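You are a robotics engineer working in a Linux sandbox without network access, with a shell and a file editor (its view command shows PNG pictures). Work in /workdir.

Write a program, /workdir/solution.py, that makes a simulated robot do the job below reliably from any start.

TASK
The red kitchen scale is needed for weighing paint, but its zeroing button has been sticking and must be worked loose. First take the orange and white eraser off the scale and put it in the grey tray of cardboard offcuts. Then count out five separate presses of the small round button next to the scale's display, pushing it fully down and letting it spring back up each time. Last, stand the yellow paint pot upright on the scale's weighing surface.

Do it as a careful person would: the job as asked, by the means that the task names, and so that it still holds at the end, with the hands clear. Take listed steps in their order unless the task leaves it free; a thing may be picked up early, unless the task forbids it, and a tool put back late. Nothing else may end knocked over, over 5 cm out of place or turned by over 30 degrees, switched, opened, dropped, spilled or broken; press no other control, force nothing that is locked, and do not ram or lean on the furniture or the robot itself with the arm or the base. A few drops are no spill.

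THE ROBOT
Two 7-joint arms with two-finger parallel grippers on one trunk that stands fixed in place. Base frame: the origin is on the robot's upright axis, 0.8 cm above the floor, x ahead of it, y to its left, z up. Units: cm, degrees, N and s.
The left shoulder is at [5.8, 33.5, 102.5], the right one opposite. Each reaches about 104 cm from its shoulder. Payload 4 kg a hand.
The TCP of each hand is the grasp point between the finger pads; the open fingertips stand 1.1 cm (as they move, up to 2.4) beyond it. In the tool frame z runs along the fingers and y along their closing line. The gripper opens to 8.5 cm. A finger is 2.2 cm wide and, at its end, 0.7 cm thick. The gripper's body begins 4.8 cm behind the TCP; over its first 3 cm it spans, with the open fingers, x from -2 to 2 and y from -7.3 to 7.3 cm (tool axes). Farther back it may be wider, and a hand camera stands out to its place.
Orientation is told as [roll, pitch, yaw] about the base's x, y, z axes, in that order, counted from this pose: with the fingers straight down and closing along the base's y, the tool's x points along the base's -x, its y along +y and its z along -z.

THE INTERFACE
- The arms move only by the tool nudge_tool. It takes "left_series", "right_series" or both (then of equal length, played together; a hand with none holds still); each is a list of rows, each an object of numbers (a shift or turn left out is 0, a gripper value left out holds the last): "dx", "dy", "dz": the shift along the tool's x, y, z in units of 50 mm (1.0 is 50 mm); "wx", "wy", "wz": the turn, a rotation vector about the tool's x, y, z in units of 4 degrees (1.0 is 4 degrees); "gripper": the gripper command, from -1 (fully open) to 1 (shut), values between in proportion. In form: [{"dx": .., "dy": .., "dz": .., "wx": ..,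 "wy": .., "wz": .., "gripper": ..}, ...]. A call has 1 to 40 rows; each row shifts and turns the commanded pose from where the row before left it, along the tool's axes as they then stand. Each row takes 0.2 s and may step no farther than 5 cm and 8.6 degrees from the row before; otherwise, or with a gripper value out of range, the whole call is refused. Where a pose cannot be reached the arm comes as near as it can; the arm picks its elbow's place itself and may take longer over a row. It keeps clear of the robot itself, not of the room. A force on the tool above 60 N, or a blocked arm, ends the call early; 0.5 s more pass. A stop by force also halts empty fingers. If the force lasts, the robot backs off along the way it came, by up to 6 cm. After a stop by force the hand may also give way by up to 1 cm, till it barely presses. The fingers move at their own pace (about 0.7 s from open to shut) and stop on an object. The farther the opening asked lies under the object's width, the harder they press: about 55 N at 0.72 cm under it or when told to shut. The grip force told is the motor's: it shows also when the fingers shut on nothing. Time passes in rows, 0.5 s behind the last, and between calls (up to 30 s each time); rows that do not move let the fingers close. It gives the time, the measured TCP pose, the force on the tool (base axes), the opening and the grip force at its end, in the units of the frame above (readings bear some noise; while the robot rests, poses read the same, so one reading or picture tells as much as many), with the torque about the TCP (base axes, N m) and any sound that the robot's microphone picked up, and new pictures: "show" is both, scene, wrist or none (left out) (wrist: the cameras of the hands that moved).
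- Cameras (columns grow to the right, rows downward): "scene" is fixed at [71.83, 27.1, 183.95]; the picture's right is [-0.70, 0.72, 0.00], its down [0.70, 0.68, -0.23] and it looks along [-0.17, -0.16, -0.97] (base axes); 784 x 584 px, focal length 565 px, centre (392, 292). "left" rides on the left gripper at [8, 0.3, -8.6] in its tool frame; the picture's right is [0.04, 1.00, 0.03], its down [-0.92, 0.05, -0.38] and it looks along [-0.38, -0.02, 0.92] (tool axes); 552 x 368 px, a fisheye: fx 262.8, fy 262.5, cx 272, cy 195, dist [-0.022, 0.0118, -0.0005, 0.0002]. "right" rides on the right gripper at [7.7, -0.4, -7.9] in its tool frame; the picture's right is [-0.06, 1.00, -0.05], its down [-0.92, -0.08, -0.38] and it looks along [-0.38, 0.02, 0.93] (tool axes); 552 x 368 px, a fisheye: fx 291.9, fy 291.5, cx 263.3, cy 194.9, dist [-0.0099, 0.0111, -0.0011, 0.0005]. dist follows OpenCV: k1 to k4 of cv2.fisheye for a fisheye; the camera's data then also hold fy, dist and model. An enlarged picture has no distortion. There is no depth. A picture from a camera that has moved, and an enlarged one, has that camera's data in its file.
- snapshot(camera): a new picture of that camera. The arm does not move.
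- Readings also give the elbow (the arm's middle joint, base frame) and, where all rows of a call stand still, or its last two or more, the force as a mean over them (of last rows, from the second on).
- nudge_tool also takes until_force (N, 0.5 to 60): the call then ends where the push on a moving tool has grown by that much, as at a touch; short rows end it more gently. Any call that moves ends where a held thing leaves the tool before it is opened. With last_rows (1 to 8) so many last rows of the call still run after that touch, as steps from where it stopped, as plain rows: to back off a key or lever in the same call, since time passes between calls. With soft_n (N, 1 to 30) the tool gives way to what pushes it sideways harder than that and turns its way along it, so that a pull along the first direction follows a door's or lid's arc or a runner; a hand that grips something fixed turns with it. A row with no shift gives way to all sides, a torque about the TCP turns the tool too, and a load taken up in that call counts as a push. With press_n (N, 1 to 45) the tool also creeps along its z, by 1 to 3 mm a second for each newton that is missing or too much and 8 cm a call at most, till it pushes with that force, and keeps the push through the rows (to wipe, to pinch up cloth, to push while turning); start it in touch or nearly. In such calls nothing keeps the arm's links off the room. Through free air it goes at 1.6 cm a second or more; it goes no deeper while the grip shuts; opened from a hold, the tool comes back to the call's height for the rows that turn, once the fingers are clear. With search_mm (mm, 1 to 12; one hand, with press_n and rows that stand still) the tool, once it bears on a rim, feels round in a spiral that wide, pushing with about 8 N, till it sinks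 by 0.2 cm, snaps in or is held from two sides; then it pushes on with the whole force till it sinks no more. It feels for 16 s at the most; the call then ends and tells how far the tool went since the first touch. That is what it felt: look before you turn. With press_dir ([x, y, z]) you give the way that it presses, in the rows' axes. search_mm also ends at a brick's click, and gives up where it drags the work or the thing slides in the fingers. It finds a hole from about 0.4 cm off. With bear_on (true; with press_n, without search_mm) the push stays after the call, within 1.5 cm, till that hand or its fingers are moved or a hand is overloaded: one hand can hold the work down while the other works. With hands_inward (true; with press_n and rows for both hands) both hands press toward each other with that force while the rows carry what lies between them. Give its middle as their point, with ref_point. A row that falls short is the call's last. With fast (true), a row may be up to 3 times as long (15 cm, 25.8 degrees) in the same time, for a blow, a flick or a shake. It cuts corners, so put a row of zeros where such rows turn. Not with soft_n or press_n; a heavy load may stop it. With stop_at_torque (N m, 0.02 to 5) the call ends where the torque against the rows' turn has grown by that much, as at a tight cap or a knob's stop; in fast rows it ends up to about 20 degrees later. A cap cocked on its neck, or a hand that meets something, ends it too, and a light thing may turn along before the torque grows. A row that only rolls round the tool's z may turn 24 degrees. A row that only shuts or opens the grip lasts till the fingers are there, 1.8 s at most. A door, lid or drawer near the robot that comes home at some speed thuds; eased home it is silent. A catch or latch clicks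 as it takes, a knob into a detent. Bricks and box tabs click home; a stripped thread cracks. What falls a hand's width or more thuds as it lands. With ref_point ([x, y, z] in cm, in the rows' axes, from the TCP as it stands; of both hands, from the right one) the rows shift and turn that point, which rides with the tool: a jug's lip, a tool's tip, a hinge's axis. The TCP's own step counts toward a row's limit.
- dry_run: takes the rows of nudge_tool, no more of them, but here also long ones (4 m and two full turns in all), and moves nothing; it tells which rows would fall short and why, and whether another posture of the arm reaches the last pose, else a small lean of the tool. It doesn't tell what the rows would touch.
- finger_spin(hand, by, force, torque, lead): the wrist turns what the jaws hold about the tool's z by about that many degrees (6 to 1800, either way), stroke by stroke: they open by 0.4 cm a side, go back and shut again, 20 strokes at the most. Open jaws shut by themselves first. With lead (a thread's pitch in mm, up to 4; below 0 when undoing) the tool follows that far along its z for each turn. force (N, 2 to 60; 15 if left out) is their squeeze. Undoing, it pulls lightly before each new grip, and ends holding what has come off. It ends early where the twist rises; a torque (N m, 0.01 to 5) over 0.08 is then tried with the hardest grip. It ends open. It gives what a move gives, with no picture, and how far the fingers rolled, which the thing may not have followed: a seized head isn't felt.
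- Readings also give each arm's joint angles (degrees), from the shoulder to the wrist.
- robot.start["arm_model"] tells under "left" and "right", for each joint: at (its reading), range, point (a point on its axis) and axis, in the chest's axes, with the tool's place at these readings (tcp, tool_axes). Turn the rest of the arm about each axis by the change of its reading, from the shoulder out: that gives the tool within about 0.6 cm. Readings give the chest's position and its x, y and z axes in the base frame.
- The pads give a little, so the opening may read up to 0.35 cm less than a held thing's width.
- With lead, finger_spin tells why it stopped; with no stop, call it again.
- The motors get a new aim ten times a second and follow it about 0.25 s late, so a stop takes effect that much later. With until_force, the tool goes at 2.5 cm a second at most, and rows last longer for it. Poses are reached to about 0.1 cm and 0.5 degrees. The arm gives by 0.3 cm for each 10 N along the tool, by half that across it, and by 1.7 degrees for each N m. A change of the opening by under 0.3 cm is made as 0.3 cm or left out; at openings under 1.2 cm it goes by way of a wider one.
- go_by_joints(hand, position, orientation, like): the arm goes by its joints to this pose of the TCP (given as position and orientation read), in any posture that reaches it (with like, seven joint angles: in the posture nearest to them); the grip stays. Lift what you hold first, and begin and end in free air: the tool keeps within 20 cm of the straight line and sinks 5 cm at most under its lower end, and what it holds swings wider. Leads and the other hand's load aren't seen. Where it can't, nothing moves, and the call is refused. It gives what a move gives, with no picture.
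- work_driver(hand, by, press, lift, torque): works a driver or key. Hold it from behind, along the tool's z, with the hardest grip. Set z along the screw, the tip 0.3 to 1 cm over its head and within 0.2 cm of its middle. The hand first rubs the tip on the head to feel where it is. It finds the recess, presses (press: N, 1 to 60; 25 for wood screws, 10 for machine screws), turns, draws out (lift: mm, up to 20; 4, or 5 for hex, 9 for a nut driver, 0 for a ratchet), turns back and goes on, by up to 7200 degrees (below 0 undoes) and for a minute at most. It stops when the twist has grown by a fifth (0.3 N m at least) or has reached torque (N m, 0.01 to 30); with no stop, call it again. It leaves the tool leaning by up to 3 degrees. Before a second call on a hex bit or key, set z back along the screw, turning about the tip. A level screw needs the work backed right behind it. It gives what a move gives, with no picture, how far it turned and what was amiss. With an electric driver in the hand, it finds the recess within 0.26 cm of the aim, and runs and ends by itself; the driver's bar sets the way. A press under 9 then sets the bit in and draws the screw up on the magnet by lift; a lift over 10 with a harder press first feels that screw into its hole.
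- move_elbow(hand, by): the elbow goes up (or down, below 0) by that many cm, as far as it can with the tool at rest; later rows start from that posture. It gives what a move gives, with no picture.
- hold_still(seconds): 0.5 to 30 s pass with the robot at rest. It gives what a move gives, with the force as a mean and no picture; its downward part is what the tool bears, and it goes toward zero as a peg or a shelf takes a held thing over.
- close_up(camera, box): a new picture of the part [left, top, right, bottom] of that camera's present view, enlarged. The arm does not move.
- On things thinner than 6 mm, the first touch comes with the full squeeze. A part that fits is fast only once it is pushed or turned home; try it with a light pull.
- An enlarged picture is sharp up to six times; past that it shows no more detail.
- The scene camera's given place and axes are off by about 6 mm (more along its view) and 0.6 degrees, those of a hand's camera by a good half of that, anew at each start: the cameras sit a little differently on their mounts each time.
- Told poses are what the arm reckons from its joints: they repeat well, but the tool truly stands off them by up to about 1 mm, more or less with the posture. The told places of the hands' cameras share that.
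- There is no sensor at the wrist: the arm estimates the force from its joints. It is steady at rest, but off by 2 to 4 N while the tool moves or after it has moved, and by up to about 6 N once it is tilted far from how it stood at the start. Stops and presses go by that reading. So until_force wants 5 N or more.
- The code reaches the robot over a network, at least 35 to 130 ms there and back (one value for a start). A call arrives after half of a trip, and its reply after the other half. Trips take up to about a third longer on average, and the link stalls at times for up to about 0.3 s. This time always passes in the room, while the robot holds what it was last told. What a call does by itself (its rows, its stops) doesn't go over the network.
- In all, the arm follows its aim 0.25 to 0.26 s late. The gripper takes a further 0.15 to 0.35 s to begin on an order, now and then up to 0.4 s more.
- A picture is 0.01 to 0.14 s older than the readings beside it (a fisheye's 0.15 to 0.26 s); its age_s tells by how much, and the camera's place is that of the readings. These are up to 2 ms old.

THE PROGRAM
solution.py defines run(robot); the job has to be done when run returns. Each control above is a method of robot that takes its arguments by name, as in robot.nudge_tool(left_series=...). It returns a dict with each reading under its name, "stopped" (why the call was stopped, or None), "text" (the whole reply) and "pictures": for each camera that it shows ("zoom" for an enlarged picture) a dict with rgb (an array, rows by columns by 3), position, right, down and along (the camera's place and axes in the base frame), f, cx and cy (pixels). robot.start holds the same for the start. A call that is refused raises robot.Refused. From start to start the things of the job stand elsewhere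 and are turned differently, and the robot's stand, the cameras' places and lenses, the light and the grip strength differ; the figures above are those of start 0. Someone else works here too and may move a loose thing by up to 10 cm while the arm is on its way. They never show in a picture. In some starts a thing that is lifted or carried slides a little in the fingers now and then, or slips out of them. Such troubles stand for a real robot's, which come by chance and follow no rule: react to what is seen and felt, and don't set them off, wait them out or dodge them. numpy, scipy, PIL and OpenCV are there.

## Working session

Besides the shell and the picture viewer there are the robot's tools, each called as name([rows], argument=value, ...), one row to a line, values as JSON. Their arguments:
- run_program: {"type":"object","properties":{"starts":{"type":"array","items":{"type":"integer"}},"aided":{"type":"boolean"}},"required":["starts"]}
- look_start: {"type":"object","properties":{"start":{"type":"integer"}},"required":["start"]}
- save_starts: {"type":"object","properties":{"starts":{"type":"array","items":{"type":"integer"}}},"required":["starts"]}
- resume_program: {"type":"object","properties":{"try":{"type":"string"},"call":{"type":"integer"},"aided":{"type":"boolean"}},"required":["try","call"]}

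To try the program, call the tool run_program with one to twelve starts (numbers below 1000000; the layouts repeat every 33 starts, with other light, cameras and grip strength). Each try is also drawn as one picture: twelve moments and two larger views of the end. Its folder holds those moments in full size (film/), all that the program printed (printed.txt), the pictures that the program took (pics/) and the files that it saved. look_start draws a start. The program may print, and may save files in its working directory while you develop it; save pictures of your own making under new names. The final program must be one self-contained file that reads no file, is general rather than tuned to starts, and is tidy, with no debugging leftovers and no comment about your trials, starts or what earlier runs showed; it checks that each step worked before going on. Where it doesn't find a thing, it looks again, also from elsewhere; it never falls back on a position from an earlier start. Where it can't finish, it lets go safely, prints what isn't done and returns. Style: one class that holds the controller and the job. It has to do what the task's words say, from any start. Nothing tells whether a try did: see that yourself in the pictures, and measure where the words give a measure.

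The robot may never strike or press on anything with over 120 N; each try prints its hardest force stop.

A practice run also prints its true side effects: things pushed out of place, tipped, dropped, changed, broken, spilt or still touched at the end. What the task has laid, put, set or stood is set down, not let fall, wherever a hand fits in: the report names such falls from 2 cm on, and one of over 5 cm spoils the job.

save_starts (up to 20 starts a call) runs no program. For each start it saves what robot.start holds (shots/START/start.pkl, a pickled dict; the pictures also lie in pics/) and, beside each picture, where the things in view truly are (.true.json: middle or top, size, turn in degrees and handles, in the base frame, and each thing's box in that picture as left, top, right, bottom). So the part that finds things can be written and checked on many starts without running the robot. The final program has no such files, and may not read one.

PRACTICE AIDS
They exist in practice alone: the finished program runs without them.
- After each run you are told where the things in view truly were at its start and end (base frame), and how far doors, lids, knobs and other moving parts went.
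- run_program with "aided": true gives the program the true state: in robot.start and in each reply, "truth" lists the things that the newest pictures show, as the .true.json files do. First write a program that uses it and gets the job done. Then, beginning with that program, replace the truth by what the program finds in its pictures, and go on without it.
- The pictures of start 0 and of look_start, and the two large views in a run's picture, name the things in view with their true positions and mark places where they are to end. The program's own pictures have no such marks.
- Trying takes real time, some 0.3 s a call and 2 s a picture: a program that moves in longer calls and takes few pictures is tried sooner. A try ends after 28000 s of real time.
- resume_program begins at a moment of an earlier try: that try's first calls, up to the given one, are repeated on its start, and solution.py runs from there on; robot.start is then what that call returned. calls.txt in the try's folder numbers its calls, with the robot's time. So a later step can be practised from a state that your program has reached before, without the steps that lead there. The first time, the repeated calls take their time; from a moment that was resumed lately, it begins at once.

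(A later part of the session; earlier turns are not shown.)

run_program(starts=[33002,66003,99004,132006,165007,198010,231013,264019,297021,330022,363023,396030])

```text
start 33002: the program ran to its end; ended at 167 s after 102 calls; force stops 0; side effects: none; picture: runs/021_start33002/film.png
truly, at the start (base frame, cm): eraser middle [65.7, 15.5, 74.1], turned 55.0 degrees; offcut tray top [62.8, 52.3, 72.2], turned -64.0 degrees; kitchen scale tare button middle [56.4, 4.1, 73.6], slid to -0.0 (shut 0.0, open 0.2); yellow paint pot middle [66.5, -13.1, 74.6], turned -89.0 degrees; kitchen scale pan top [65.4, 10.7, 73.5], turned -81.0 degrees; yellow paint lid middle [66.5, -13.1, 77.2], turned -89.0 degrees; kitchen scale middle [63.7, 10.5, 72.7], turned -81.0 degrees; glue tip cap middle [78.1, -16.7, 72.3], turned 48.0 degrees; cardboard offcut middle [62.6, 48.2, 72.3], turned -65.0 degrees; cardboard offcut middle [60.9, 51.6, 72.3], turned -74.0 degrees; offcut tray middle [62.8, 52.3, 73.7], turned -64.0 degrees; cardboard offcut middle [59.3, 55.0, 72.3], turned -76.0 degrees; instant glue bottle middle [85.0, -8.9, 76.7], turned -91.0 degrees; cardboard offcut middle [64.6, 53.0, 72.3], turned -62.0 degrees; cardboard strip middle [82.6, 9.5, 80.7], turned -92.0 degrees; coin middle [73.6, -39.3, 71.9], turned -30.0 degrees
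truly, at the end (base frame, cm): eraser middle [63.2, 52.3, 73.0], turned 24.0 degrees; offcut tray top [62.8, 52.3, 72.2], turned -64.0 degrees; kitchen scale tare button middle [56.4, 4.1, 73.6], slid to -0.0 (shut 0.0, open 0.2); yellow paint pot middle [65.5, 10.6, 76.3], turned -69.0 degrees; kitchen scale pan top [65.4, 10.8, 73.5], turned -81.0 degrees; cardboard offcut middle [62.6, 48.2, 72.3], turned -65.0 degrees; cardboard offcut middle [60.9, 51.6, 72.3], turned -74.0 degrees; offcut tray middle [62.8, 52.3, 73.7], turned -64.0 degrees; cardboard offcut middle [59.3, 55.0, 72.3], turned -76.0 degrees; cardboard offcut middle [64.6, 53.0, 72.3], turned -62.0 degrees; cardboard offcut middle [63.0, 56.4, 72.3], turned -68.0 degrees; yellow paint lid middle [65.5, 10.6, 78.9], turned -69.0 degrees; coin middle [73.6, -39.3, 71.9], turned -30.0 degrees; cardboard top panel middle [78.8, 38.3, 72.0], turned -41.0 degrees; kitchen scale middle [63.7, 10.5, 72.7], turned -81.0 degrees
truly, parts that move: kitchen scale tare button slides from 0 (shut) to 2 (open) mm: -0 at the start, -0 to 1.9 on the way, -0 at the end; open box crank turns from 0 (shut) to 360 (open) degrees: -0 at the start, -0 to -0 on the way, -0 at the end; cardboard paddle slides from -6 (shut) to 1 (open) mm: -0.1 at the start, -0.1 to -0.1 on the way, -0.1 at the end; coin bank drawer slides from 0 (shut) to 78 (open) mm: 0 at the start, 0 to 0 on the way, 0 at the end
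Done: put the eraser in the tray
Done: press the button five times
Done: stand the paint pot on the scale

start 66003: the program ran to its end; ended at 162 s after 96 calls; force stops 0; side effects: none; picture: runs/021_start66003/film.png
truly, at the start (base frame, cm): eraser middle [69.3, 1.1, 83.9], turned -128.0 degrees; offcut tray top [64.5, 32.2, 81.7], turned 3.0 degrees; kitchen scale tare button middle [65.2, -10.8, 83.3], slid to -0.0 (shut 0.0, open 0.2); yellow paint pot middle [73.3, -32.1, 84.5], turned -101.0 degrees; kitchen scale pan top [77.0, -6.2, 83.2], turned -97.0 degrees; cardboard offcut middle [60.1, 29.8, 81.9], turned -9.0 degrees; cardboard offcut middle [60.3, 34.3, 81.9], turned -1.0 degrees; cardboard offcut middle [64.4, 30.0, 81.9], turned -7.0 degrees; offcut tray middle [64.5, 32.2, 83.4], turned 3.0 degrees; cardboard offcut middle [64.6, 34.5, 81.9], turned 5.0 degrees; cardboard offcut middle [68.7, 30.2, 81.9], turned 2.0 degrees
truly, at the end (base frame, cm): eraser middle [64.9, 32.4, 82.6], turned -175.0 degrees; offcut tray top [64.5, 32.2, 81.7], turned 3.0 degrees; kitchen scale tare button middle [65.2, -10.8, 83.3], slid to -0.0 (shut 0.0, open 0.2); yellow paint pot middle [77.0, -6.3, 86.5], turned -81.0 degrees; kitchen scale pan top [77.0, -6.2, 83.2], turned -97.0 degrees; cardboard offcut middle [60.3, 34.3, 81.9], turned -1.0 degrees; cardboard offcut middle [60.1, 29.8, 81.9], turned -9.0 degrees; offcut tray middle [64.5, 32.2, 83.4], turned 3.0 degrees; cardboard offcut middle [64.6, 34.5, 81.9], turned 5.0 degrees; cardboard offcut middle [64.4, 30.0, 81.9], turned -7.0 degrees; cardboard offcut middle [68.7, 30.2, 81.9], turned 2.0 degrees
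truly, parts that move: kitchen scale tare button slides from 0 (shut) to 2 (open) mm: -0 at the start, -0 to 2.1 on the way, -0 at the end; open box crank turns from 0 (shut) to 360 (open) degrees: -0 at the start, -0 to -0 on the way, -0 at the end; cardboard paddle slides from -7 (shut) to 1 (open) mm: -0.1 at the start, -0.1 to -0.1 on the way, -0.1 at the end; coin bank drawer slides from 0 (shut) to 88 (open) mm: 0 at the start, 0 to 0 on the way, 0 at the end; coin bank crank turns from 0 (shut) to 360 (open) degrees: -0 at the start, -0 to -0 on the way, -0 at the end; coin tipper turns from 0 (shut) to 62 (open) degrees: -0 at the start, -0 to -0 on the way, -0 at the end
Done: put the eraser in the tray
Done: press the button five times
Done: stand the paint pot on the scale

start 99004: the program ran to its end; ended at 168 s after 98 calls; force stops 0; side effects: none; picture: runs/021_start99004/film.png
truly, at the start (base frame, cm): eraser middle [57.2, -4.9, 84.0], turned -154.0 degrees; offcut tray top [57.2, 41.0, 81.9], turned -89.0 degrees; kitchen scale tare button middle [53.0, -8.3, 83.5], slid to -0.0 (shut 0.0, open 0.2); yellow paint pot middle [60.1, -24.8, 84.7], turned -106.0 degrees; kitchen scale pan top [62.7, -0.3, 83.4], turned -78.0 degrees; yellow paint lid middle [60.1, -24.8, 87.6], turned -106.0 degrees; kitchen scale middle [60.8, -0.7, 82.4], turned -78.0 degrees
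truly, at the end (base frame, cm): eraser middle [57.1, 40.9, 82.9], turned -172.0 degrees; offcut tray top [57.2, 41.0, 81.9], turned -89.0 degrees; kitchen scale tare button middle [53.0, -8.3, 83.5], slid to -0.0 (shut 0.0, open 0.2); yellow paint pot middle [62.7, -0.3, 86.6], turned -84.0 degrees; kitchen scale pan top [62.7, -0.3, 83.4], turned -78.0 degrees; offcut tray middle [57.2, 41.0, 83.6], turned -89.0 degrees; cardboard offcut middle [55.0, 36.8, 82.1], turned -90.0 degrees; cardboard offcut middle [54.9, 41.1, 82.1], turned -98.0 degrees; cardboard offcut middle [59.4, 40.8, 82.0], turned -86.0 degrees; cardboard offcut middle [54.8, 45.4, 82.1], turned -100.0 degrees; cardboard offcut middle [59.3, 45.1, 82.1], turned -93.0 degrees
truly, parts that move: kitchen scale tare button slides from 0 (shut) to 2 (open) mm: -0 at the start, -0 to 2.1 on the way, -0 at the end; open box crank turns from 0 (shut) to 360 (open) degrees: -0 at the start, -0 to -0 on the way, -0 at the end; cardboard paddle slides from -7 (shut) to 1 (open) mm: -0.1 at the start, -0.1 to -0.1 on the way, -0.1 at the end
Done: put the eraser in the tray
Done: press the button five times
Done: stand the paint pot on the scale

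start 132006: the program ran to its end; ended at 172 s after 101 calls; force stops 0; side effects: none; picture: runs/021_start132006/film.png
truly, at the start (base frame, cm): eraser middle [78.1, 3.5, 83.6], turned -69.0 degrees; offcut tray top [75.7, 44.3, 81.5], turned 79.0 degrees; kitchen scale tare button middle [62.8, -6.0, 83.1], slid to -0.0 (shut 0.0, open 0.2); yellow paint pot middle [76.6, -27.1, 84.3], turned -81.0 degrees; kitchen scale pan top [74.7, -1.6, 83.0], turned -98.0 degrees; yellow paint lid middle [76.6, -27.1, 87.2], turned -81.0 degrees
truly, at the end (base frame, cm): eraser middle [75.7, 44.1, 82.5], turned -9.0 degrees; offcut tray top [75.7, 44.3, 81.5], turned 79.0 degrees; kitchen scale tare button middle [62.8, -6.0, 83.1], slid to -0.0 (shut 0.0, open 0.2); yellow paint pot middle [74.6, -1.6, 86.2], turned -62.0 degrees; kitchen scale pan top [74.7, -1.6, 83.0], turned -98.0 degrees; cardboard offcut middle [72.7, 40.7, 81.7], turned 75.0 degrees; cardboard offcut middle [73.5, 44.9, 81.6], turned 81.0 degrees; offcut tray middle [75.7, 44.3, 83.2], turned 79.0 degrees; cardboard offcut middle [77.0, 39.4, 81.7], turned 67.0 degrees; cardboard offcut middle [78.7, 47.9, 81.7], turned 78.0 degrees
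truly, parts that move: kitchen scale tare button slides from 0 (shut) to 2 (open) mm: -0 at the start, -0 to 2.2 on the way, -0 at the end; cardboard paddle slides from -7 (shut) to 1 (open) mm: -0.1 at the start, -0.1 to -0.1 on the way, -0.1 at the end; open box crank turns from 0 (shut) to 360 (open) degrees: -0 at the start, -0 to -0 on the way, -0 at the end; coin tipper turns from 0 (shut) to 62 (open) degrees: -0 at the start, -0 to -0 on the way, -0 at the end; push rod slides from -1 (shut) to 26 (open) mm: -0.1 at the start, -0.1 to -0.1 on the way, -0.1 at the end; coin bank drawer slides from 0 (shut) to 88 (open) mm: 0 at the start, 0 to 0 on the way, 0 at the end; coin bank crank turns from 0 (shut) to 360 (open) degrees: -0 at the start, -0 to -0 on the way, -0 at the end
Done: put the eraser in the tray
Done: press the button five times
Done: stand the paint pot on the scale

start 165007: the program ran to its end; ended at 208 s after 125 calls; force stops 0; side effects: none; picture: runs/021_start165007/film.png
truly, at the start (base frame, cm): eraser middle [64.6, 4.7, 81.0], turned 18.0 degrees; offcut tray top [71.5, 47.9, 79.0], turned -127.0 degrees; kitchen scale tare button middle [58.3, -4.7, 80.5], slid to -0.0 (shut 0.0, open 0.2); yellow paint pot middle [65.4, -25.7, 81.7], turned -85.0 degrees; kitchen scale pan top [69.8, -1.1, 80.4], turned -100.0 degrees; yellow paint lid middle [65.4, -25.7, 84.5], turned -85.0 degrees; kitchen scale middle [68.0, -0.8, 79.5], turned -100.0 degrees; cardboard offcut middle [67.5, 46.0, 79.2], turned -128.0 degrees; offcut tray middle [71.5, 47.9, 80.6], turned -127.0 degrees; cardboard offcut middle [73.1, 46.4, 79.2], turned -124.0 degrees; cardboard offcut middle [69.9, 49.3, 79.2], turned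 -136.0 degrees
truly, at the end (base frame, cm): eraser middle [72.1, 47.8, 79.9], turned -36.0 degrees; offcut tray top [71.5, 47.9, 79.0], turned -127.0 degrees; kitchen scale tare button middle [58.3, -4.7, 80.5], slid to -0.0 (shut 0.0, open 0.2); yellow paint pot middle [69.7, -0.6, 83.5], turned -65.0 degrees; kitchen scale pan top [69.8, -1.1, 80.4], turned -100.0 degrees; cardboard offcut middle [67.5, 46.0, 79.2], turned -128.0 degrees; offcut tray middle [71.5, 47.9, 80.6], turned -127.0 degrees; cardboard offcut middle [69.9, 49.3, 79.2], turned -136.0 degrees; cardboard offcut middle [73.1, 46.4, 79.2], turned -124.0 degrees; cardboard offcut middle [72.4, 52.6, 79.2], turned -138.0 degrees; cardboard offcut middle [75.6, 49.8, 79.2], turned -131.0 degrees; glue tip cap middle [81.2, -34.9, 79.1], turned 105.0 degrees; coin middle [73.9, -58.8, 78.7], turned -72.0 degrees
truly, parts that move: kitchen scale tare button slides from 0 (shut) to 2 (open) mm: -0 at the start, -0 to 2.1 on the way, -0 at the end; coin tipper turns from 0 (shut) to 62 (open) degrees: -0 at the start, -0 to -0 on the way, -0 at the end; cardboard paddle slides from -6 (shut) to 1 (open) mm: -0.1 at the start, -0.1 to -0.1 on the way, -0.1 at the end; open box crank turns from 0 (shut) to 360 (open) degrees: -0 at the start, -0 to -0 on the way, -0 at the end; coin bank drawer slides from 0 (shut) to 84 (open) mm: 0 at the start, 0 to 0 on the way, 0 at the end; push rod slides from -1 (shut) to 25 (open) mm: -0.1 at the start, -0.1 to -0.1 on the way, -0.1 at the end; coin bank crank turns from 0 (shut) to 360 (open) degrees: -0 at the start, -0 to -0 on the way, -0 at the end
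Done: put the eraser in the tray
Done: press the button five times
Done: stand the paint pot on the scale

start 198010: the program ran to its end; ended at 169 s after 97 calls; force stops 0; side effects: none; picture: runs/021_start198010/film.png
truly, at the start (base frame, cm): eraser middle [73.1, 7.9, 79.4], turned -42.0 degrees; offcut tray top [62.2, 55.6, 77.4], turned -119.0 degrees; kitchen scale tare button middle [58.7, 8.3, 78.9], slid to -0.0 (shut 0.0, open 0.2); yellow paint pot middle [70.1, -9.3, 80.0], turned -99.0 degrees; kitchen scale pan top [69.9, 12.9, 78.8], turned -95.0 degrees; kitchen scale middle [68.0, 13.1, 77.9], turned -95.0 degrees; cardboard offcut middle [58.4, 53.2, 77.6], turned -120.0 degrees; yellow paint lid middle [70.1, -9.3, 82.9], turned -99.0 degrees; offcut tray middle [62.2, 55.6, 79.0], turned -119.0 degrees; cardboard offcut middle [64.0, 54.4, 77.6], turned -117.0 degrees; cardboard offcut middle [60.4, 56.8, 77.6], turned -129.0 degrees; cardboard top panel middle [78.6, 34.4, 77.2], turned -92.0 degrees
truly, at the end (base frame, cm): eraser middle [62.4, 55.4, 78.3], turned -27.0 degrees; offcut tray top [62.2, 55.6, 77.4], turned -119.0 degrees; kitchen scale tare button middle [58.7, 8.3, 78.9], slid to -0.0 (shut 0.0, open 0.2); yellow paint pot middle [69.8, 12.5, 81.9], turned -84.0 degrees; kitchen scale pan top [69.9, 12.9, 78.8], turned -95.0 degrees; cardboard offcut middle [58.4, 53.2, 77.6], turned -120.0 degrees; offcut tray middle [62.2, 55.6, 79.0], turned -119.0 degrees; cardboard offcut middle [64.0, 54.4, 77.6], turned -117.0 degrees; yellow paint lid middle [69.8, 12.5, 84.7], turned -84.0 degrees; cardboard offcut middle [66.0, 58.0, 77.6], turned -123.0 degrees; cardboard offcut middle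 [62.4, 60.4, 77.6], turned -131.0 degrees; cardboard top panel middle [78.6, 34.4, 77.2], turned -92.0 degrees; kitchen scale middle [68.0, 13.1, 77.9], turned -95.0 degrees; glue tip cap middle [79.2, -27.1, 77.5], turned 98.0 degrees; coin middle [85.1, -37.4, 77.1], turned -115.0 degrees; marker cap middle [85.8, 32.0, 77.7], turned -102.0 degrees
truly, parts that move: kitchen scale tare button slides from 0 (shut) to 2 (open) mm: -0 at the start, -0 to 2.1 on the way, -0 at the end; open box crank turns from 0 (shut) to 360 (open) degrees: -0 at the start, -0 to -0 on the way, -0 at the end; cardboard paddle slides from -6 (shut) to 1 (open) mm: -0.1 at the start, -0.1 to -0.1 on the way, -0.1 at the end; coin tipper turns from 0 (shut) to 62 (open) degrees: -0 at the start, -0 to -0 on the way, -0 at the end; coin bank drawer slides from 0 (shut) to 84 (open) mm: 0 at the start, 0 to 0 on the way, 0 at the end; coin bank crank turns from 0 (shut) to 360 (open) degrees: -0 at the start, -0 to -0 on the way, -0 at the end
Done: put the eraser in the tray
Done: press the button five times
Done: stand the paint pot on the scale

start 231013: the program ran to its end; ended at 161 s after 95 calls; force stops 0; side effects: none; picture: runs/021_start231013/film.png
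truly, at the start (base frame, cm): eraser middle [71.2, 9.0, 85.1], turned -132.0 degrees; offcut tray top [50.1, 36.0, 82.9], turned 75.0 degrees; kitchen scale tare button middle [56.8, 4.6, 84.6], slid to -0.0 (shut 0.0, open 0.2); yellow paint pot middle [66.4, -16.6, 85.8], turned -86.0 degrees; kitchen scale pan top [68.9, 8.6, 84.5], turned -100.0 degrees; cardboard offcut middle [46.8, 32.6, 83.1], turned 71.0 degrees; cardboard offcut middle [51.1, 31.0, 83.1], turned 63.0 degrees; offcut tray middle [50.1, 36.0, 84.7], turned 75.0 degrees; cardboard offcut middle [48.0, 36.8, 83.1], turned 77.0 degrees; cardboard offcut middle [52.2, 35.2, 83.1], turned 65.0 degrees; cardboard offcut middle [53.4, 39.4, 83.1], turned 74.0 degrees; kitchen scale middle [67.0, 8.9, 83.5], turned -100.0 degrees; yellow paint lid middle [66.4, -16.6, 88.7], turned -86.0 degrees
truly, at the end (base frame, cm): eraser middle [50.0, 36.8, 83.9], turned 173.0 degrees; offcut tray top [50.1, 36.0, 82.9], turned 75.0 degrees; kitchen scale tare button middle [56.8, 4.6, 84.6], slid to -0.0 (shut 0.0, open 0.2); yellow paint pot middle [68.8, 8.6, 87.7], turned -69.0 degrees; kitchen scale pan top [68.9, 8.6, 84.5], turned -100.0 degrees; offcut tray middle [50.1, 36.0, 84.7], turned 75.0 degrees; cardboard offcut middle [52.2, 35.2, 83.1], turned 65.0 degrees; cardboard offcut middle [48.0, 36.8, 83.1], turned 77.0 degrees; cardboard offcut middle [53.4, 39.4, 83.1], turned 74.0 degrees; cardboard offcut middle [46.8, 32.6, 83.1], turned 71.0 degrees; cardboard offcut middle [51.1, 31.0, 83.1], turned 63.0 degrees; yellow paint lid middle [68.8, 8.6, 90.7], turned -68.0 degrees; cardboard top panel middle [79.2, 35.8, 82.7], turned -77.0 degrees; glue tip cap middle [81.2, -34.4,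 83.0], turned 74.0 degrees; kitchen scale middle [67.0, 8.9, 83.5], turned -100.0 degrees
truly, parts that move: kitchen scale tare button slides from 0 (shut) to 2 (open) mm: -0 at the start, -0 to 2.2 on the way, -0 at the end; open box crank turns from 0 (shut) to 360 (open) degrees: -0 at the start, -0 to -0 on the way, -0 at the end; cardboard paddle slides from -7 (shut) to 1 (open) mm: -0.1 at the start, -0.1 to -0.1 on the way, -0.1 at the end
Done: put the eraser in the tray
Done: press the button five times
Done: stand the paint pot on the scale

start 264019: the program ran to its end; ended at 166 s after 95 calls; force stops 0; side effects: none; picture: runs/021_start264019/film.png
truly, at the start (base frame, cm): eraser middle [62.5, -1.0, 76.7], turned 153.0 degrees; offcut tray top [76.2, 21.0, 74.8], turned 0.0 degrees; kitchen scale tare button middle [60.9, -7.1, 76.3], slid to -0.0 (shut 0.0, open 0.2); yellow paint pot middle [67.3, -23.3, 77.3], turned -87.0 degrees; kitchen scale pan top [69.2, 0.8, 76.2], turned -75.0 degrees; cardboard offcut middle [72.4, 23.0, 75.0], turned -4.0 degrees; cardboard offcut middle [72.1, 19.0, 75.0], turned -11.0 degrees; offcut tray middle [76.2, 21.0, 76.4], turned 0.0 degrees; cardboard offcut middle [76.0, 19.0, 75.0], turned -9.0 degrees; cardboard offcut middle [76.3, 23.1, 75.0], turned 3.0 degrees; kitchen scale middle [67.5, 0.3, 75.3], turned -75.0 degrees; cardboard offcut middle [79.9, 19.0, 75.0], turned -1.0 degrees; yellow paint lid middle [67.3, -23.3, 80.0], turned -87.0 degrees; cardboard strip middle [87.2, 0.3, 83.5], turned -100.0 degrees; cardboard top panel middle [88.7, 29.5, 74.6], turned -88.0 degrees
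truly, at the end (base frame, cm): eraser middle [76.1, 21.2, 75.7], turned 123.0 degrees; offcut tray top [76.2, 21.0, 74.8], turned 0.0 degrees; kitchen scale tare button middle [60.9, -7.1, 76.3], slid to -0.0 (shut 0.0, open 0.2); yellow paint pot middle [69.1, 0.6, 79.1], turned -76.0 degrees; kitchen scale pan top [69.2, 0.8, 76.2], turned -75.0 degrees; cardboard offcut middle [72.4, 23.0, 75.0], turned -4.0 degrees; coin middle [74.7, -49.3, 74.5], turned -51.0 degrees; cardboard offcut middle [72.1, 19.0, 75.0], turned -11.0 degrees; offcut tray middle [76.2, 21.0, 76.4], turned 0.0 degrees; cardboard offcut middle [76.3, 23.1, 75.0], turned 3.0 degrees
truly, parts that move: kitchen scale tare button slides from 0 (shut) to 2 (open) mm: -0 at the start, -0 to 1.9 on the way, -0 at the end; open box crank turns from 0 (shut) to 360 (open) degrees: -0 at the start, -0 to -0 on the way, -0 at the end; cardboard paddle slides from -6 (shut) to 1 (open) mm: -0.1 at the start, -0.1 to -0.1 on the way, -0.1 at the end; coin bank drawer slides from 0 (shut) to 79 (open) mm: 0 at the start, 0 to 0 on the way, 0 at the end; coin tipper turns from 0 (shut) to 62 (open) degrees: -0 at the start, -0 to -0 on the way, -0 at the end
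Done: put the eraser in the tray
Done: press the button five times
Done: stand the paint pot on the scale

start 297021: the program ran to its end; ended at 169 s after 98 calls; force stops 0; side effects: none; picture: runs/021_start297021/film.png
truly, at the start (base frame, cm): eraser middle [72.3, 12.5, 80.0], turned -85.0 degrees; offcut tray top [56.0, 60.7, 78.0], turned 103.0 degrees; kitchen scale tare button middle [56.6, 7.4, 79.5], slid to -0.0 (shut 0.0, open 0.2); yellow paint pot middle [67.9, -14.0, 80.6], turned -81.0 degrees; kitchen scale pan top [68.2, 10.6, 79.4], turned -102.0 degrees; yellow paint lid middle [67.9, -14.0, 83.5], turned -81.0 degrees; kitchen scale middle [66.4, 11.0, 78.5], turned -102.0 degrees; cardboard offcut middle [54.8, 56.4, 78.2], turned 99.0 degrees; cardboard offcut middle [59.1, 57.1, 78.2], turned 92.0 degrees; offcut tray middle [56.0, 60.7, 79.6], turned 103.0 degrees; cardboard offcut middle [53.9, 60.4, 78.2], turned 106.0 degrees
truly, at the end (base frame, cm): eraser middle [56.1, 60.8, 78.9], turned 17.0 degrees; offcut tray top [56.0, 60.7, 78.0], turned 103.0 degrees; kitchen scale tare button middle [56.6, 7.4, 79.5], slid to -0.0 (shut 0.0, open 0.2); yellow paint pot middle [68.3, 10.4, 82.5], turned -63.0 degrees; kitchen scale pan top [68.2, 10.6, 79.4], turned -102.0 degrees; cardboard offcut middle [54.8, 56.4, 78.2], turned 99.0 degrees; cardboard offcut middle [59.1, 57.1, 78.2], turned 92.0 degrees; offcut tray middle [56.0, 60.7, 79.6], turned 103.0 degrees; yellow paint lid middle [68.3, 10.4, 85.3], turned -63.0 degrees; glue tip cap middle [77.2, -25.6, 78.1], turned 122.0 degrees; cardboard offcut middle [57.2, 65.1, 78.2], turned 102.0 degrees; kitchen scale middle [66.4, 11.0, 78.5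], turned -102.0 degrees
truly, parts that move: kitchen scale tare button slides from 0 (shut) to 2 (open) mm: -0 at the start, -0 to 2.1 on the way, -0 at the end; open box crank turns from 0 (shut) to 360 (open) degrees: -0 at the start, -0 to -0 on the way, -0 at the end; cardboard paddle slides from -6 (shut) to 1 (open) mm: -0.1 at the start, -0.1 to -0.1 on the way, -0.1 at the end; coin tipper turns from 0 (shut) to 62 (open) degrees: -0 at the start, -0 to -0 on the way, -0 at the end; push rod slides from -1 (shut) to 25 (open) mm: -0.1 at the start, -0.1 to -0.1 on the way, -0.1 at the end; coin bank drawer slides from 0 (shut) to 84 (open) mm: 0 at the start, 0 to 0 on the way, 0 at the end; coin bank crank turns from 0 (shut) to 360 (open) degrees: -0 at the start, -0 to -0 on the way, -0 at the end
Done: put the eraser in the tray
Done: press the button five times
Done: stand the paint pot on the scale

start 330022: the program ran to its end; ended at 162 s after 93 calls; force stops 0; side effects: none; picture: runs/021_start330022/film.png
truly, at the start (base frame, cm): eraser middle [66.7, -5.0, 74.9], turned -72.0 degrees; offcut tray top [65.5, 15.0, 73.0], turned -40.0 degrees; kitchen scale tare button middle [51.2, -7.6, 74.4], slid to -0.0 (shut 0.0, open 0.2); yellow paint pot middle [57.6, -24.7, 75.5], turned -111.0 degrees; kitchen scale pan top [61.8, -4.1, 74.3], turned -99.0 degrees; yellow paint lid middle [57.6, -24.7, 78.1], turned -111.0 degrees; cardboard offcut middle [61.2, 16.0, 73.2], turned -52.0 degrees; cardboard offcut middle [64.0, 18.9, 73.2], turned -44.0 degrees; offcut tray middle [65.5, 15.0, 74.5], turned -40.0 degrees; cardboard offcut middle [64.1, 13.6, 73.2], turned -49.0 degrees; cardboard offcut middle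 [67.0, 16.4, 73.2], turned -37.0 degrees; cardboard offcut middle [67.1, 11.1, 73.2], turned -41.0 degrees; kitchen scale middle [60.1, -3.8, 73.5], turned -99.0 degrees; cardboard strip middle [79.2, -5.4, 81.6], turned -96.0 degrees
truly, at the end (base frame, cm): eraser middle [65.7, 15.1, 73.9], turned 48.0 degrees; offcut tray top [65.5, 15.0, 73.0], turned -40.0 degrees; kitchen scale tare button middle [51.2, -7.6, 74.4], slid to -0.0 (shut 0.0, open 0.2); yellow paint pot middle [61.9, -3.5, 77.2], turned -93.0 degrees; kitchen scale pan top [61.8, -4.1, 74.3], turned -99.0 degrees; cardboard offcut middle [64.0, 18.9, 73.2], turned -44.0 degrees; cardboard offcut middle [61.2, 16.0, 73.2], turned -52.0 degrees; offcut tray middle [65.5, 15.0, 74.5], turned -40.0 degrees; coin tipper middle [85.1, -44.0, 82.1], turned to -0.0 degrees (shut 0.0, open 62.0); cardboard offcut middle [67.0, 16.4, 73.1], turned -37.0 degrees; cardboard offcut middle [64.1, 13.6, 73.1], turned -49.0 degrees; push rod middle [84.5, -44.1, 79.0], slid to -0.01 (shut 0.0, open 2.3); cardboard coin bank middle [82.7, -44.4, 77.6], turned -80.0 degrees; yellow paint lid middle [61.9, -3.5, 79.8], turned -93.0 degrees; glue tip cap middle [79.1, -28.9, 73.1], turned 57.0 degrees
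truly, parts that move: kitchen scale tare button slides from 0 (shut) to 2 (open) mm: -0 at the start, -0 to 1.9 on the way, -0 at the end; coin tipper turns from 0 (shut) to 62 (open) degrees: -0 at the start, -0 to -0 on the way, -0 at the end; push rod slides from 0 (shut) to 23 (open) mm: -0.1 at the start, -0.1 to -0.1 on the way, -0.1 at the end; open box crank turns from 0 (shut) to 360 (open) degrees: -0 at the start, -0 to -0 on the way, -0 at the end; cardboard paddle slides from -6 (shut) to 1 (open) mm: -0.1 at the start, -0.1 to -0.1 on the way, -0.1 at the end; coin bank drawer slides from 0 (shut) to 78 (open) mm: 0 at the start, 0 to 0 on the way, 0 at the end; coin bank crank turns from 0 (shut) to 360 (open) degrees: -0 at the start, -0 to -0 on the way, -0 at the end
Done: put the eraser in the tray
Done: press the button five times
Done: stand the paint pot on the scale

start 363023: the program ran to its end; ended at 161 s after 96 calls; force stops 0; side effects: none; picture: runs/021_start363023/film.png
truly, at the start (base frame, cm): eraser middle [74.5, -2.9, 80.5], turned 41.0 degrees; offcut tray top [58.4, 38.8, 78.5], turned 110.0 degrees; kitchen scale tare button middle [58.5, -2.1, 80.0], slid to -0.0 (shut 0.0, open 0.2); yellow paint pot middle [69.2, -26.3, 81.2], turned -91.0 degrees; kitchen scale pan top [70.4, 0.1, 79.9], turned -107.0 degrees; yellow paint lid middle [69.2, -26.3, 84.0], turned -91.0 degrees; cardboard offcut middle [57.7, 34.4, 78.7], turned 106.0 degrees; cardboard offcut middle [56.3, 38.3, 78.7], turned 112.0 degrees; offcut tray middle [58.4, 38.8, 80.1], turned 110.0 degrees; kitchen scale middle [68.6, 0.6, 79.0], turned -107.0 degrees; cardboard offcut middle [61.9, 35.5, 78.7], turned 98.0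 degrees; cardboard offcut middle [60.5, 39.4, 78.7], turned 101.0 degrees; cardboard offcut middle [59.1, 43.2, 78.7], turned 109.0 degrees
truly, at the end (base frame, cm): eraser middle [58.5, 38.8, 79.3], turned 107.0 degrees; offcut tray top [58.4, 38.8, 78.5], turned 110.0 degrees; kitchen scale tare button middle [58.5, -2.1, 80.0], slid to -0.0 (shut 0.0, open 0.2); yellow paint pot middle [70.2, 0.1, 83.0], turned -75.0 degrees; kitchen scale pan top [70.4, 0.1, 79.9], turned -107.0 degrees; offcut tray middle [58.4, 38.8, 80.1], turned 110.0 degrees; cardboard offcut middle [56.2, 38.2, 78.7], turned 112.0 degrees; cardboard offcut middle [57.7, 34.4, 78.7], turned 106.0 degrees; cardboard offcut middle [60.6, 39.4, 78.7], turned 99.0 degrees; cardboard offcut middle [59.1, 43.2, 78.7], turned 109.0 degrees; cardboard offcut middle [61.9, 35.5, 78.7], turned 98.0 degrees; glue tip cap middle [76.1, -38.8, 78.6], turned 104.0 degrees; instant glue bottle middle [82.1, -35.4, 83.4], turned -21.0 degrees
truly, parts that move: kitchen scale tare button slides from 0 (shut) to 2 (open) mm: -0 at the start, -0 to 2.1 on the way, -0 at the end; open box crank turns from 0 (shut) to 360 (open) degrees: -0 at the start, -0 to -0 on the way, -0 at the end; cardboard paddle slides from -6 (shut) to 1 (open) mm: -0.1 at the start, -0.1 to -0.1 on the way, -0.1 at the end; coin bank drawer slides from 0 (shut) to 84 (open) mm: 0 at the start, 0 to 0 on the way, 0 at the end
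Done: put the eraser in the tray
Done: press the button five times
Done: stand the paint pot on the scale

start 396030: the program ran to its end; ended at 165 s after 96 calls; force stops 0; side effects: none; picture: runs/021_start396030/film.png
truly, at the start (base frame, cm): eraser middle [61.8, -18.6, 84.9], turned -16.0 degrees; offcut tray top [73.4, 23.1, 82.8], turned -15.0 degrees; kitchen scale tare button middle [54.7, -17.9, 84.4], slid to -0.0 (shut 0.0, open 0.2); yellow paint pot middle [59.4, -37.8, 85.6], turned -109.0 degrees; kitchen scale pan top [65.7, -11.7, 84.3], turned -89.0 degrees; yellow paint lid middle [59.4, -37.8, 88.6], turned -109.0 degrees; kitchen scale middle [63.8, -11.7, 83.4], turned -89.0 degrees; cardboard offcut middle [68.4, 22.1, 83.0], turned -27.0 degrees; cardboard offcut middle [72.6, 21.0, 83.0], turned -24.0 degrees; cardboard offcut middle [70.0, 26.3, 83.0], turned -19.0 degrees; offcut tray middle [73.4, 23.1, 84.5], turned -15.0 degrees; cardboard offcut middle [74.1, 25.2, 83.0], turned -12.0 degrees; cardboard offcut middle [76.8, 19.9, 83.0], turned -16.0 degrees
truly, at the end (base frame, cm): eraser middle [73.4, 22.7, 83.8], turned -9.0 degrees; offcut tray top [73.4, 23.1, 82.8], turned -15.0 degrees; kitchen scale tare button middle [54.7, -17.9, 84.4], slid to -0.0 (shut 0.0, open 0.2); yellow paint pot middle [65.3, -11.4, 87.6], turned -85.0 degrees; kitchen scale pan top [65.7, -11.7, 84.3], turned -89.0 degrees; cardboard offcut middle [70.0, 26.3, 83.0], turned -19.0 degrees; yellow paint lid middle [65.3, -11.4, 90.5], turned -85.0 degrees; cardboard offcut middle [68.4, 22.1, 83.0], turned -27.0 degrees; offcut tray middle [73.4, 23.1, 84.5], turned -15.0 degrees; cardboard offcut middle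 [74.1, 25.2, 83.0], turned -12.0 degrees; cardboard offcut middle [72.6, 21.0, 83.0], turned -24.0 degrees; kitchen scale middle [63.8, -11.7, 83.4], turned -89.0 degrees; glue tip cap middle [79.0, -41.8, 82.9], turned 41.0 degrees; cardboard offcut middle [76.8, 19.9, 83.0], turned -16.0 degrees; instant glue bottle middle [86.6, -46.6, 87.9], turned -119.0 degrees; cardboard strip middle [85.5, -15.3, 92.5], turned -133.0 degrees
truly, parts that move: kitchen scale tare button slides from 0 (shut) to 2 (open) mm: -0 at the start, -0 to 2.2 on the way, -0 at the end; open box crank turns from 0 (shut) to 360 (open) degrees: -0 at the start, -0 to -0 on the way, -0 at the end; cardboard paddle slides from -7 (shut) to 1 (open) mm: -0.1 at the start, -0.1 to -0.1 on the way, -0.1 at the end; coin bank drawer slides from 0 (shut) to 88 (open) mm: 0 at the start, 0 to 0 on the way, 0 at the end
Done: put the eraser in the tray
Done: press the button five times
Done: stand the paint pot on the scale
```

```bash
cd /workdir && cmp solution.py dev/final_v17.py && echo same && cat dev/all.py && ls -d */021_* 2>/dev/null
```

```text
same
import sys,glob,cv2,numpy as np
ims=[]
for d in sys.argv[1:]:
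    fs=[f for f in sorted(glob.glob(f'runs/{d}/pics/*.png')) if '/000_' not in f][3:]
    for f in fs:
        im=cv2.resize(cv2.imread(f),(186,124),interpolation=cv2.INTER_AREA); cv2.putText(im,d[9:]+' '+f.split('/')[-1][:5],(3,11),0,.4,(255,0,0),1); ims.append(im)
    while len(ims)%10: ims.append(ims[0]*0)
cv2.imwrite('dev/w.png',np.vstack([np.hstack(ims[k:k+10]) for k in range(0,len(ims),10)]))
runs/021_start132006
runs/021_start165007
runs/021_start198010
runs/021_start231013
runs/021_start264019
runs/021_start297021
runs/021_start33002
runs/021_start330022
runs/021_start363023
runs/021_start396030
runs/021_start66003
runs/021_start99004
```

```bash
cd /workdir && d=$(ls -d */021_start165007*); echo $d; ls $d $d/pics; cat $d/printed.txt; cut -c1-170 $d/calls.txt
```

```text
runs/021_start165007
runs/021_start165007:
calls.txt
film
film.png
pics
printed.txt
solution.py

runs/021_start165007/pics:
000_left.json
000_left.png
000_right.json
000_right.png
000_scene.json
000_scene.png
006_scene.json
006_scene.png
007_left.json
007_left.png
008_right.json
008_right.png
009_scene.json
009_scene.png
011_right.json
011_right.png
014_right.json
014_right.png
016_right.json
016_right.png
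020_left.json
020_left.png
023_left.json
023_left.png
028_left.json
028_left.png
030_left.json
030_left.png
036_left.json
036_left.png
043_left.json
043_left.png
045_left.json
045_left.png
050_left.json
050_left.png
053_left.json
053_left.png
059_left.json
059_left.png
064_left.json
064_left.png
073_left.json
073_left.png
075_left.json
075_left.png
079_right.json
079_right.png
084_right.json
084_right.png
121_right.json
121_right.png
125_right.json
125_right.png
127_right.json
127_right.png
129_right.json
129_right.png
143_left.json
143_left.png
150_right.json
150_right.png
Done: put the eraser in the tray
Done: press the button five times
Done: stand the paint pot on the scale
1 4.1 s go_by_joints
2 5.1 s nudge_tool
3 9.1 s go_by_joints
4 10.1 s nudge_tool
5 10.1 s snapshot
6 10.2 s snapshot
7 10.2 s snapshot
8 13.8 s snapshot
9 18.0 s nudge_tool
10 18.0 s snapshot
11 21.2 s nudge_tool
12 21.2 s snapshot
13 24.4 s nudge_tool
14 24.4 s snapshot
15 28.6 s nudge_tool
16 31.4 s nudge_tool
17 31.5 s snapshot
18 35.5 s nudge_tool
19 35.5 s snapshot
20 38.6 s nudge_tool
21 41.7 s nudge_tool
22 42.7 s nudge_tool
23 42.7 s snapshot
24 43.7 s nudge_tool
25 43.7 s snapshot
26 44.7 s nudge_tool
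27 47.0 s nudge_tool
28 50.7 s nudge_tool
29 51.7 s nudge_tool
30 51.7 s snapshot
31 53.1 s nudge_tool
32 55.0 s nudge_tool
33 56.6 s nudge_tool
34 58.9 s nudge_tool
35 59.0 s snapshot
36 62.4 s nudge_tool
37 62.5 s snapshot
38 65.2 s nudge_tool
39 68.9 s nudge_tool
40 69.8 s nudge_tool
41 69.9 s snapshot
42 70.9 s nudge_tool
43 70.9 s snapshot
44 71.9 s nudge_tool
45 74.2 s nudge_tool
46 77.3 s nudge_tool
47 78.2 s nudge_tool
48 78.3 s snapshot
49 80.0 s nudge_tool
50 81.6 s nudge_tool
51 86.5 s nudge_tool
52 86.6 s snapshot
53 88.7 s nudge_tool
54 91.0 s nudge_tool
55 92.3 s nudge_tool
56 94.5 s nudge_tool
57 96.2 s nudge_tool
58 98.8 s nudge_tool
59 98.8 s snapshot
60 99.9 s nudge_tool
61 99.9 s snapshot
62 104.1 s nudge_tool
63 107.3 s nudge_tool
64 107.4 s snapshot
65 109.2 s nudge_tool
66 110.7 s nudge_tool
67 112.3 s nudge_tool
68 112.3 s snapshot
69 114.7 s nudge_tool
70 116.8 s nudge_tool
71 118.2 s nudge_tool
72 119.5 s nudge_tool
73 120.8 s nudge_tool
74 123.0 s nudge_tool
75 124.3 s nudge_tool
76 126.5 s nudge_tool
77 127.8 s nudge_tool
78 129.2 s nudge_tool
79 131.3 s nudge_tool
80 132.6 s nudge_tool
81 134.8 s nudge_tool
82 136.1 s nudge_tool
83 137.5 s nudge_tool
84 139.6 s nudge_tool
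85 140.9 s nudge_tool
86 143.1 s nudge_tool
87 144.4 s nudge_tool
88 145.8 s nudge_tool
89 147.9 s nudge_tool
90 149.2 s nudge_tool
91 151.4 s nudge_tool
92 152.8 s nudge_tool
93 154.1 s nudge_tool
94 155.5 s nudge_tool
95 157.6 s nudge_tool
96 159.2 s nudge_tool
97 161.3 s nudge_tool
98 163.7 s nudge_tool
99 163.7 s snapshot
100 165.5 s nudge_tool
101 166.5 s nudge_tool
102 166.5 s snapshot
103 167.6 s nudge_tool
104 167.6 s snapshot
105 171.1 s nudge_tool
106 171.1 s snapshot
107 172.8 s nudge_tool
108 174.5 s nudge_tool
109 176.7 s nudge_tool
110 178.8 s nudge_tool
111 181.1 s nudge_tool
112 183.2 s nudge_tool
113 185.4 s nudge_tool
114 187.5 s nudge_tool
115 189.8 s nudge_tool
116 192.0 s nudge_tool
117 194.1 s nudge_tool
118 194.2 s snapshot
119 195.6 s nudge_tool
120 198.8 s nudge_tool
121 200.3 s nudge_tool
122 202.3 s nudge_tool
123 204.0 s nudge_tool
124 204.1 s snapshot
125 207.7 s nudge_tool
```

```bash
cd /workdir && python3 - <<'E'
import glob,cv2,numpy as np
fs=[f for f in sorted(glob.glob('runs/021_start165007/pics/*_left.png')) if '/000_' not in f and '/007_' not in f]
ims=[]
for f in fs:
    im=cv2.resize(cv2.imread(f),(414,276),interpolation=cv2.INTER_AREA); cv2.putText(im,f.split('/')[-1][:8],(3,15),0,.5,(255,0,0),1); ims.append(im)
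while len(ims)%4: ims.append(ims[0]*0)
cv2.imwrite('dev/w.png',np.vstack([np.hstack(ims[k:k+4]) for k in range(0,len(ims),4)]))
E
for d in runs/017_* runs/021_*; do echo $d $(tail -1 $d/calls.txt); done
```

```text
runs/017_start1001 124 204.9 s nudge_tool
runs/017_start10250 106 176.1 s nudge_tool
runs/017_start11873 98 160.4 s nudge_tool
runs/017_start12698 94 151.7 s nudge_tool
runs/017_start2417 116 197.4 s nudge_tool
runs/017_start3560 96 160.0 s nudge_tool
runs/017_start4803 94 160.4 s nudge_tool
runs/017_start5129 98 173.4 s nudge_tool
runs/017_start6774 98 171.0 s nudge_tool
runs/017_start7342 116 199.4 s nudge_tool
runs/017_start8915 94 157.8 s nudge_tool
runs/017_start9486 99 187.3 s nudge_tool
runs/021_start132006 101 172.3 s nudge_tool
runs/021_start165007 125 207.7 s nudge_tool
runs/021_start198010 97 169.0 s nudge_tool
runs/021_start231013 95 161.4 s nudge_tool
runs/021_start264019 95 165.8 s nudge_tool
runs/021_start297021 98 168.5 s nudge_tool
runs/021_start33002 102 166.6 s nudge_tool
runs/021_start330022 93 162.1 s nudge_tool
runs/021_start363023 96 161.2 s nudge_tool
runs/021_start396030 96 165.2 s nudge_tool
runs/021_start66003 96 162.1 s nudge_tool
runs/021_start99004 98 168.3 s nudge_tool
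```

View /workdir/dev/w.png

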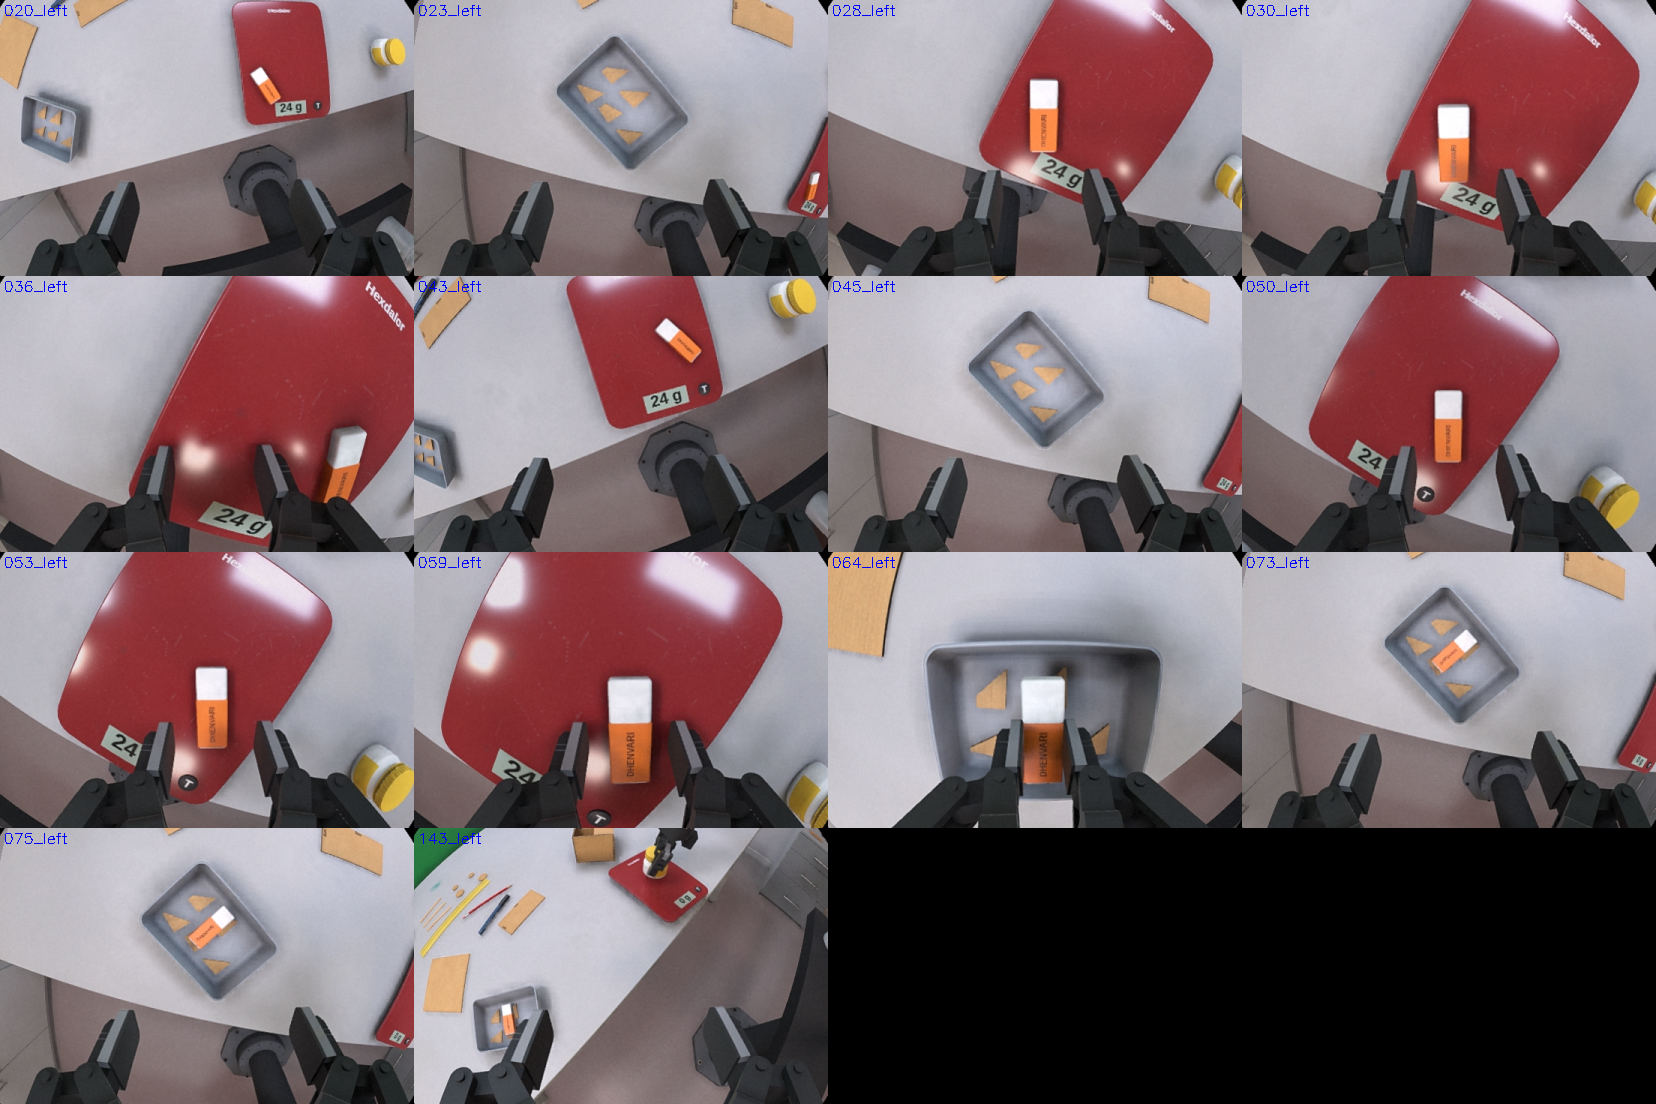

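```bash
cd /workdir && python3 dev/all.py 017_start10250 021_start33002 021_start132006 && for d in runs/017_* runs/021_*; do cmp -s $d/solution.py solution.py && echo -n "same " ; grep -c '^Done' $d/printed.txt; done | sort | uniq -c; cat runs/017_*/printed.txt runs/021_*/printed.txt | sort | uniq -c
```

```text
     24 same 3
     24 Done: press the button five times
     24 Done: put the eraser in the tray
     24 Done: stand the paint pot on the scale
```

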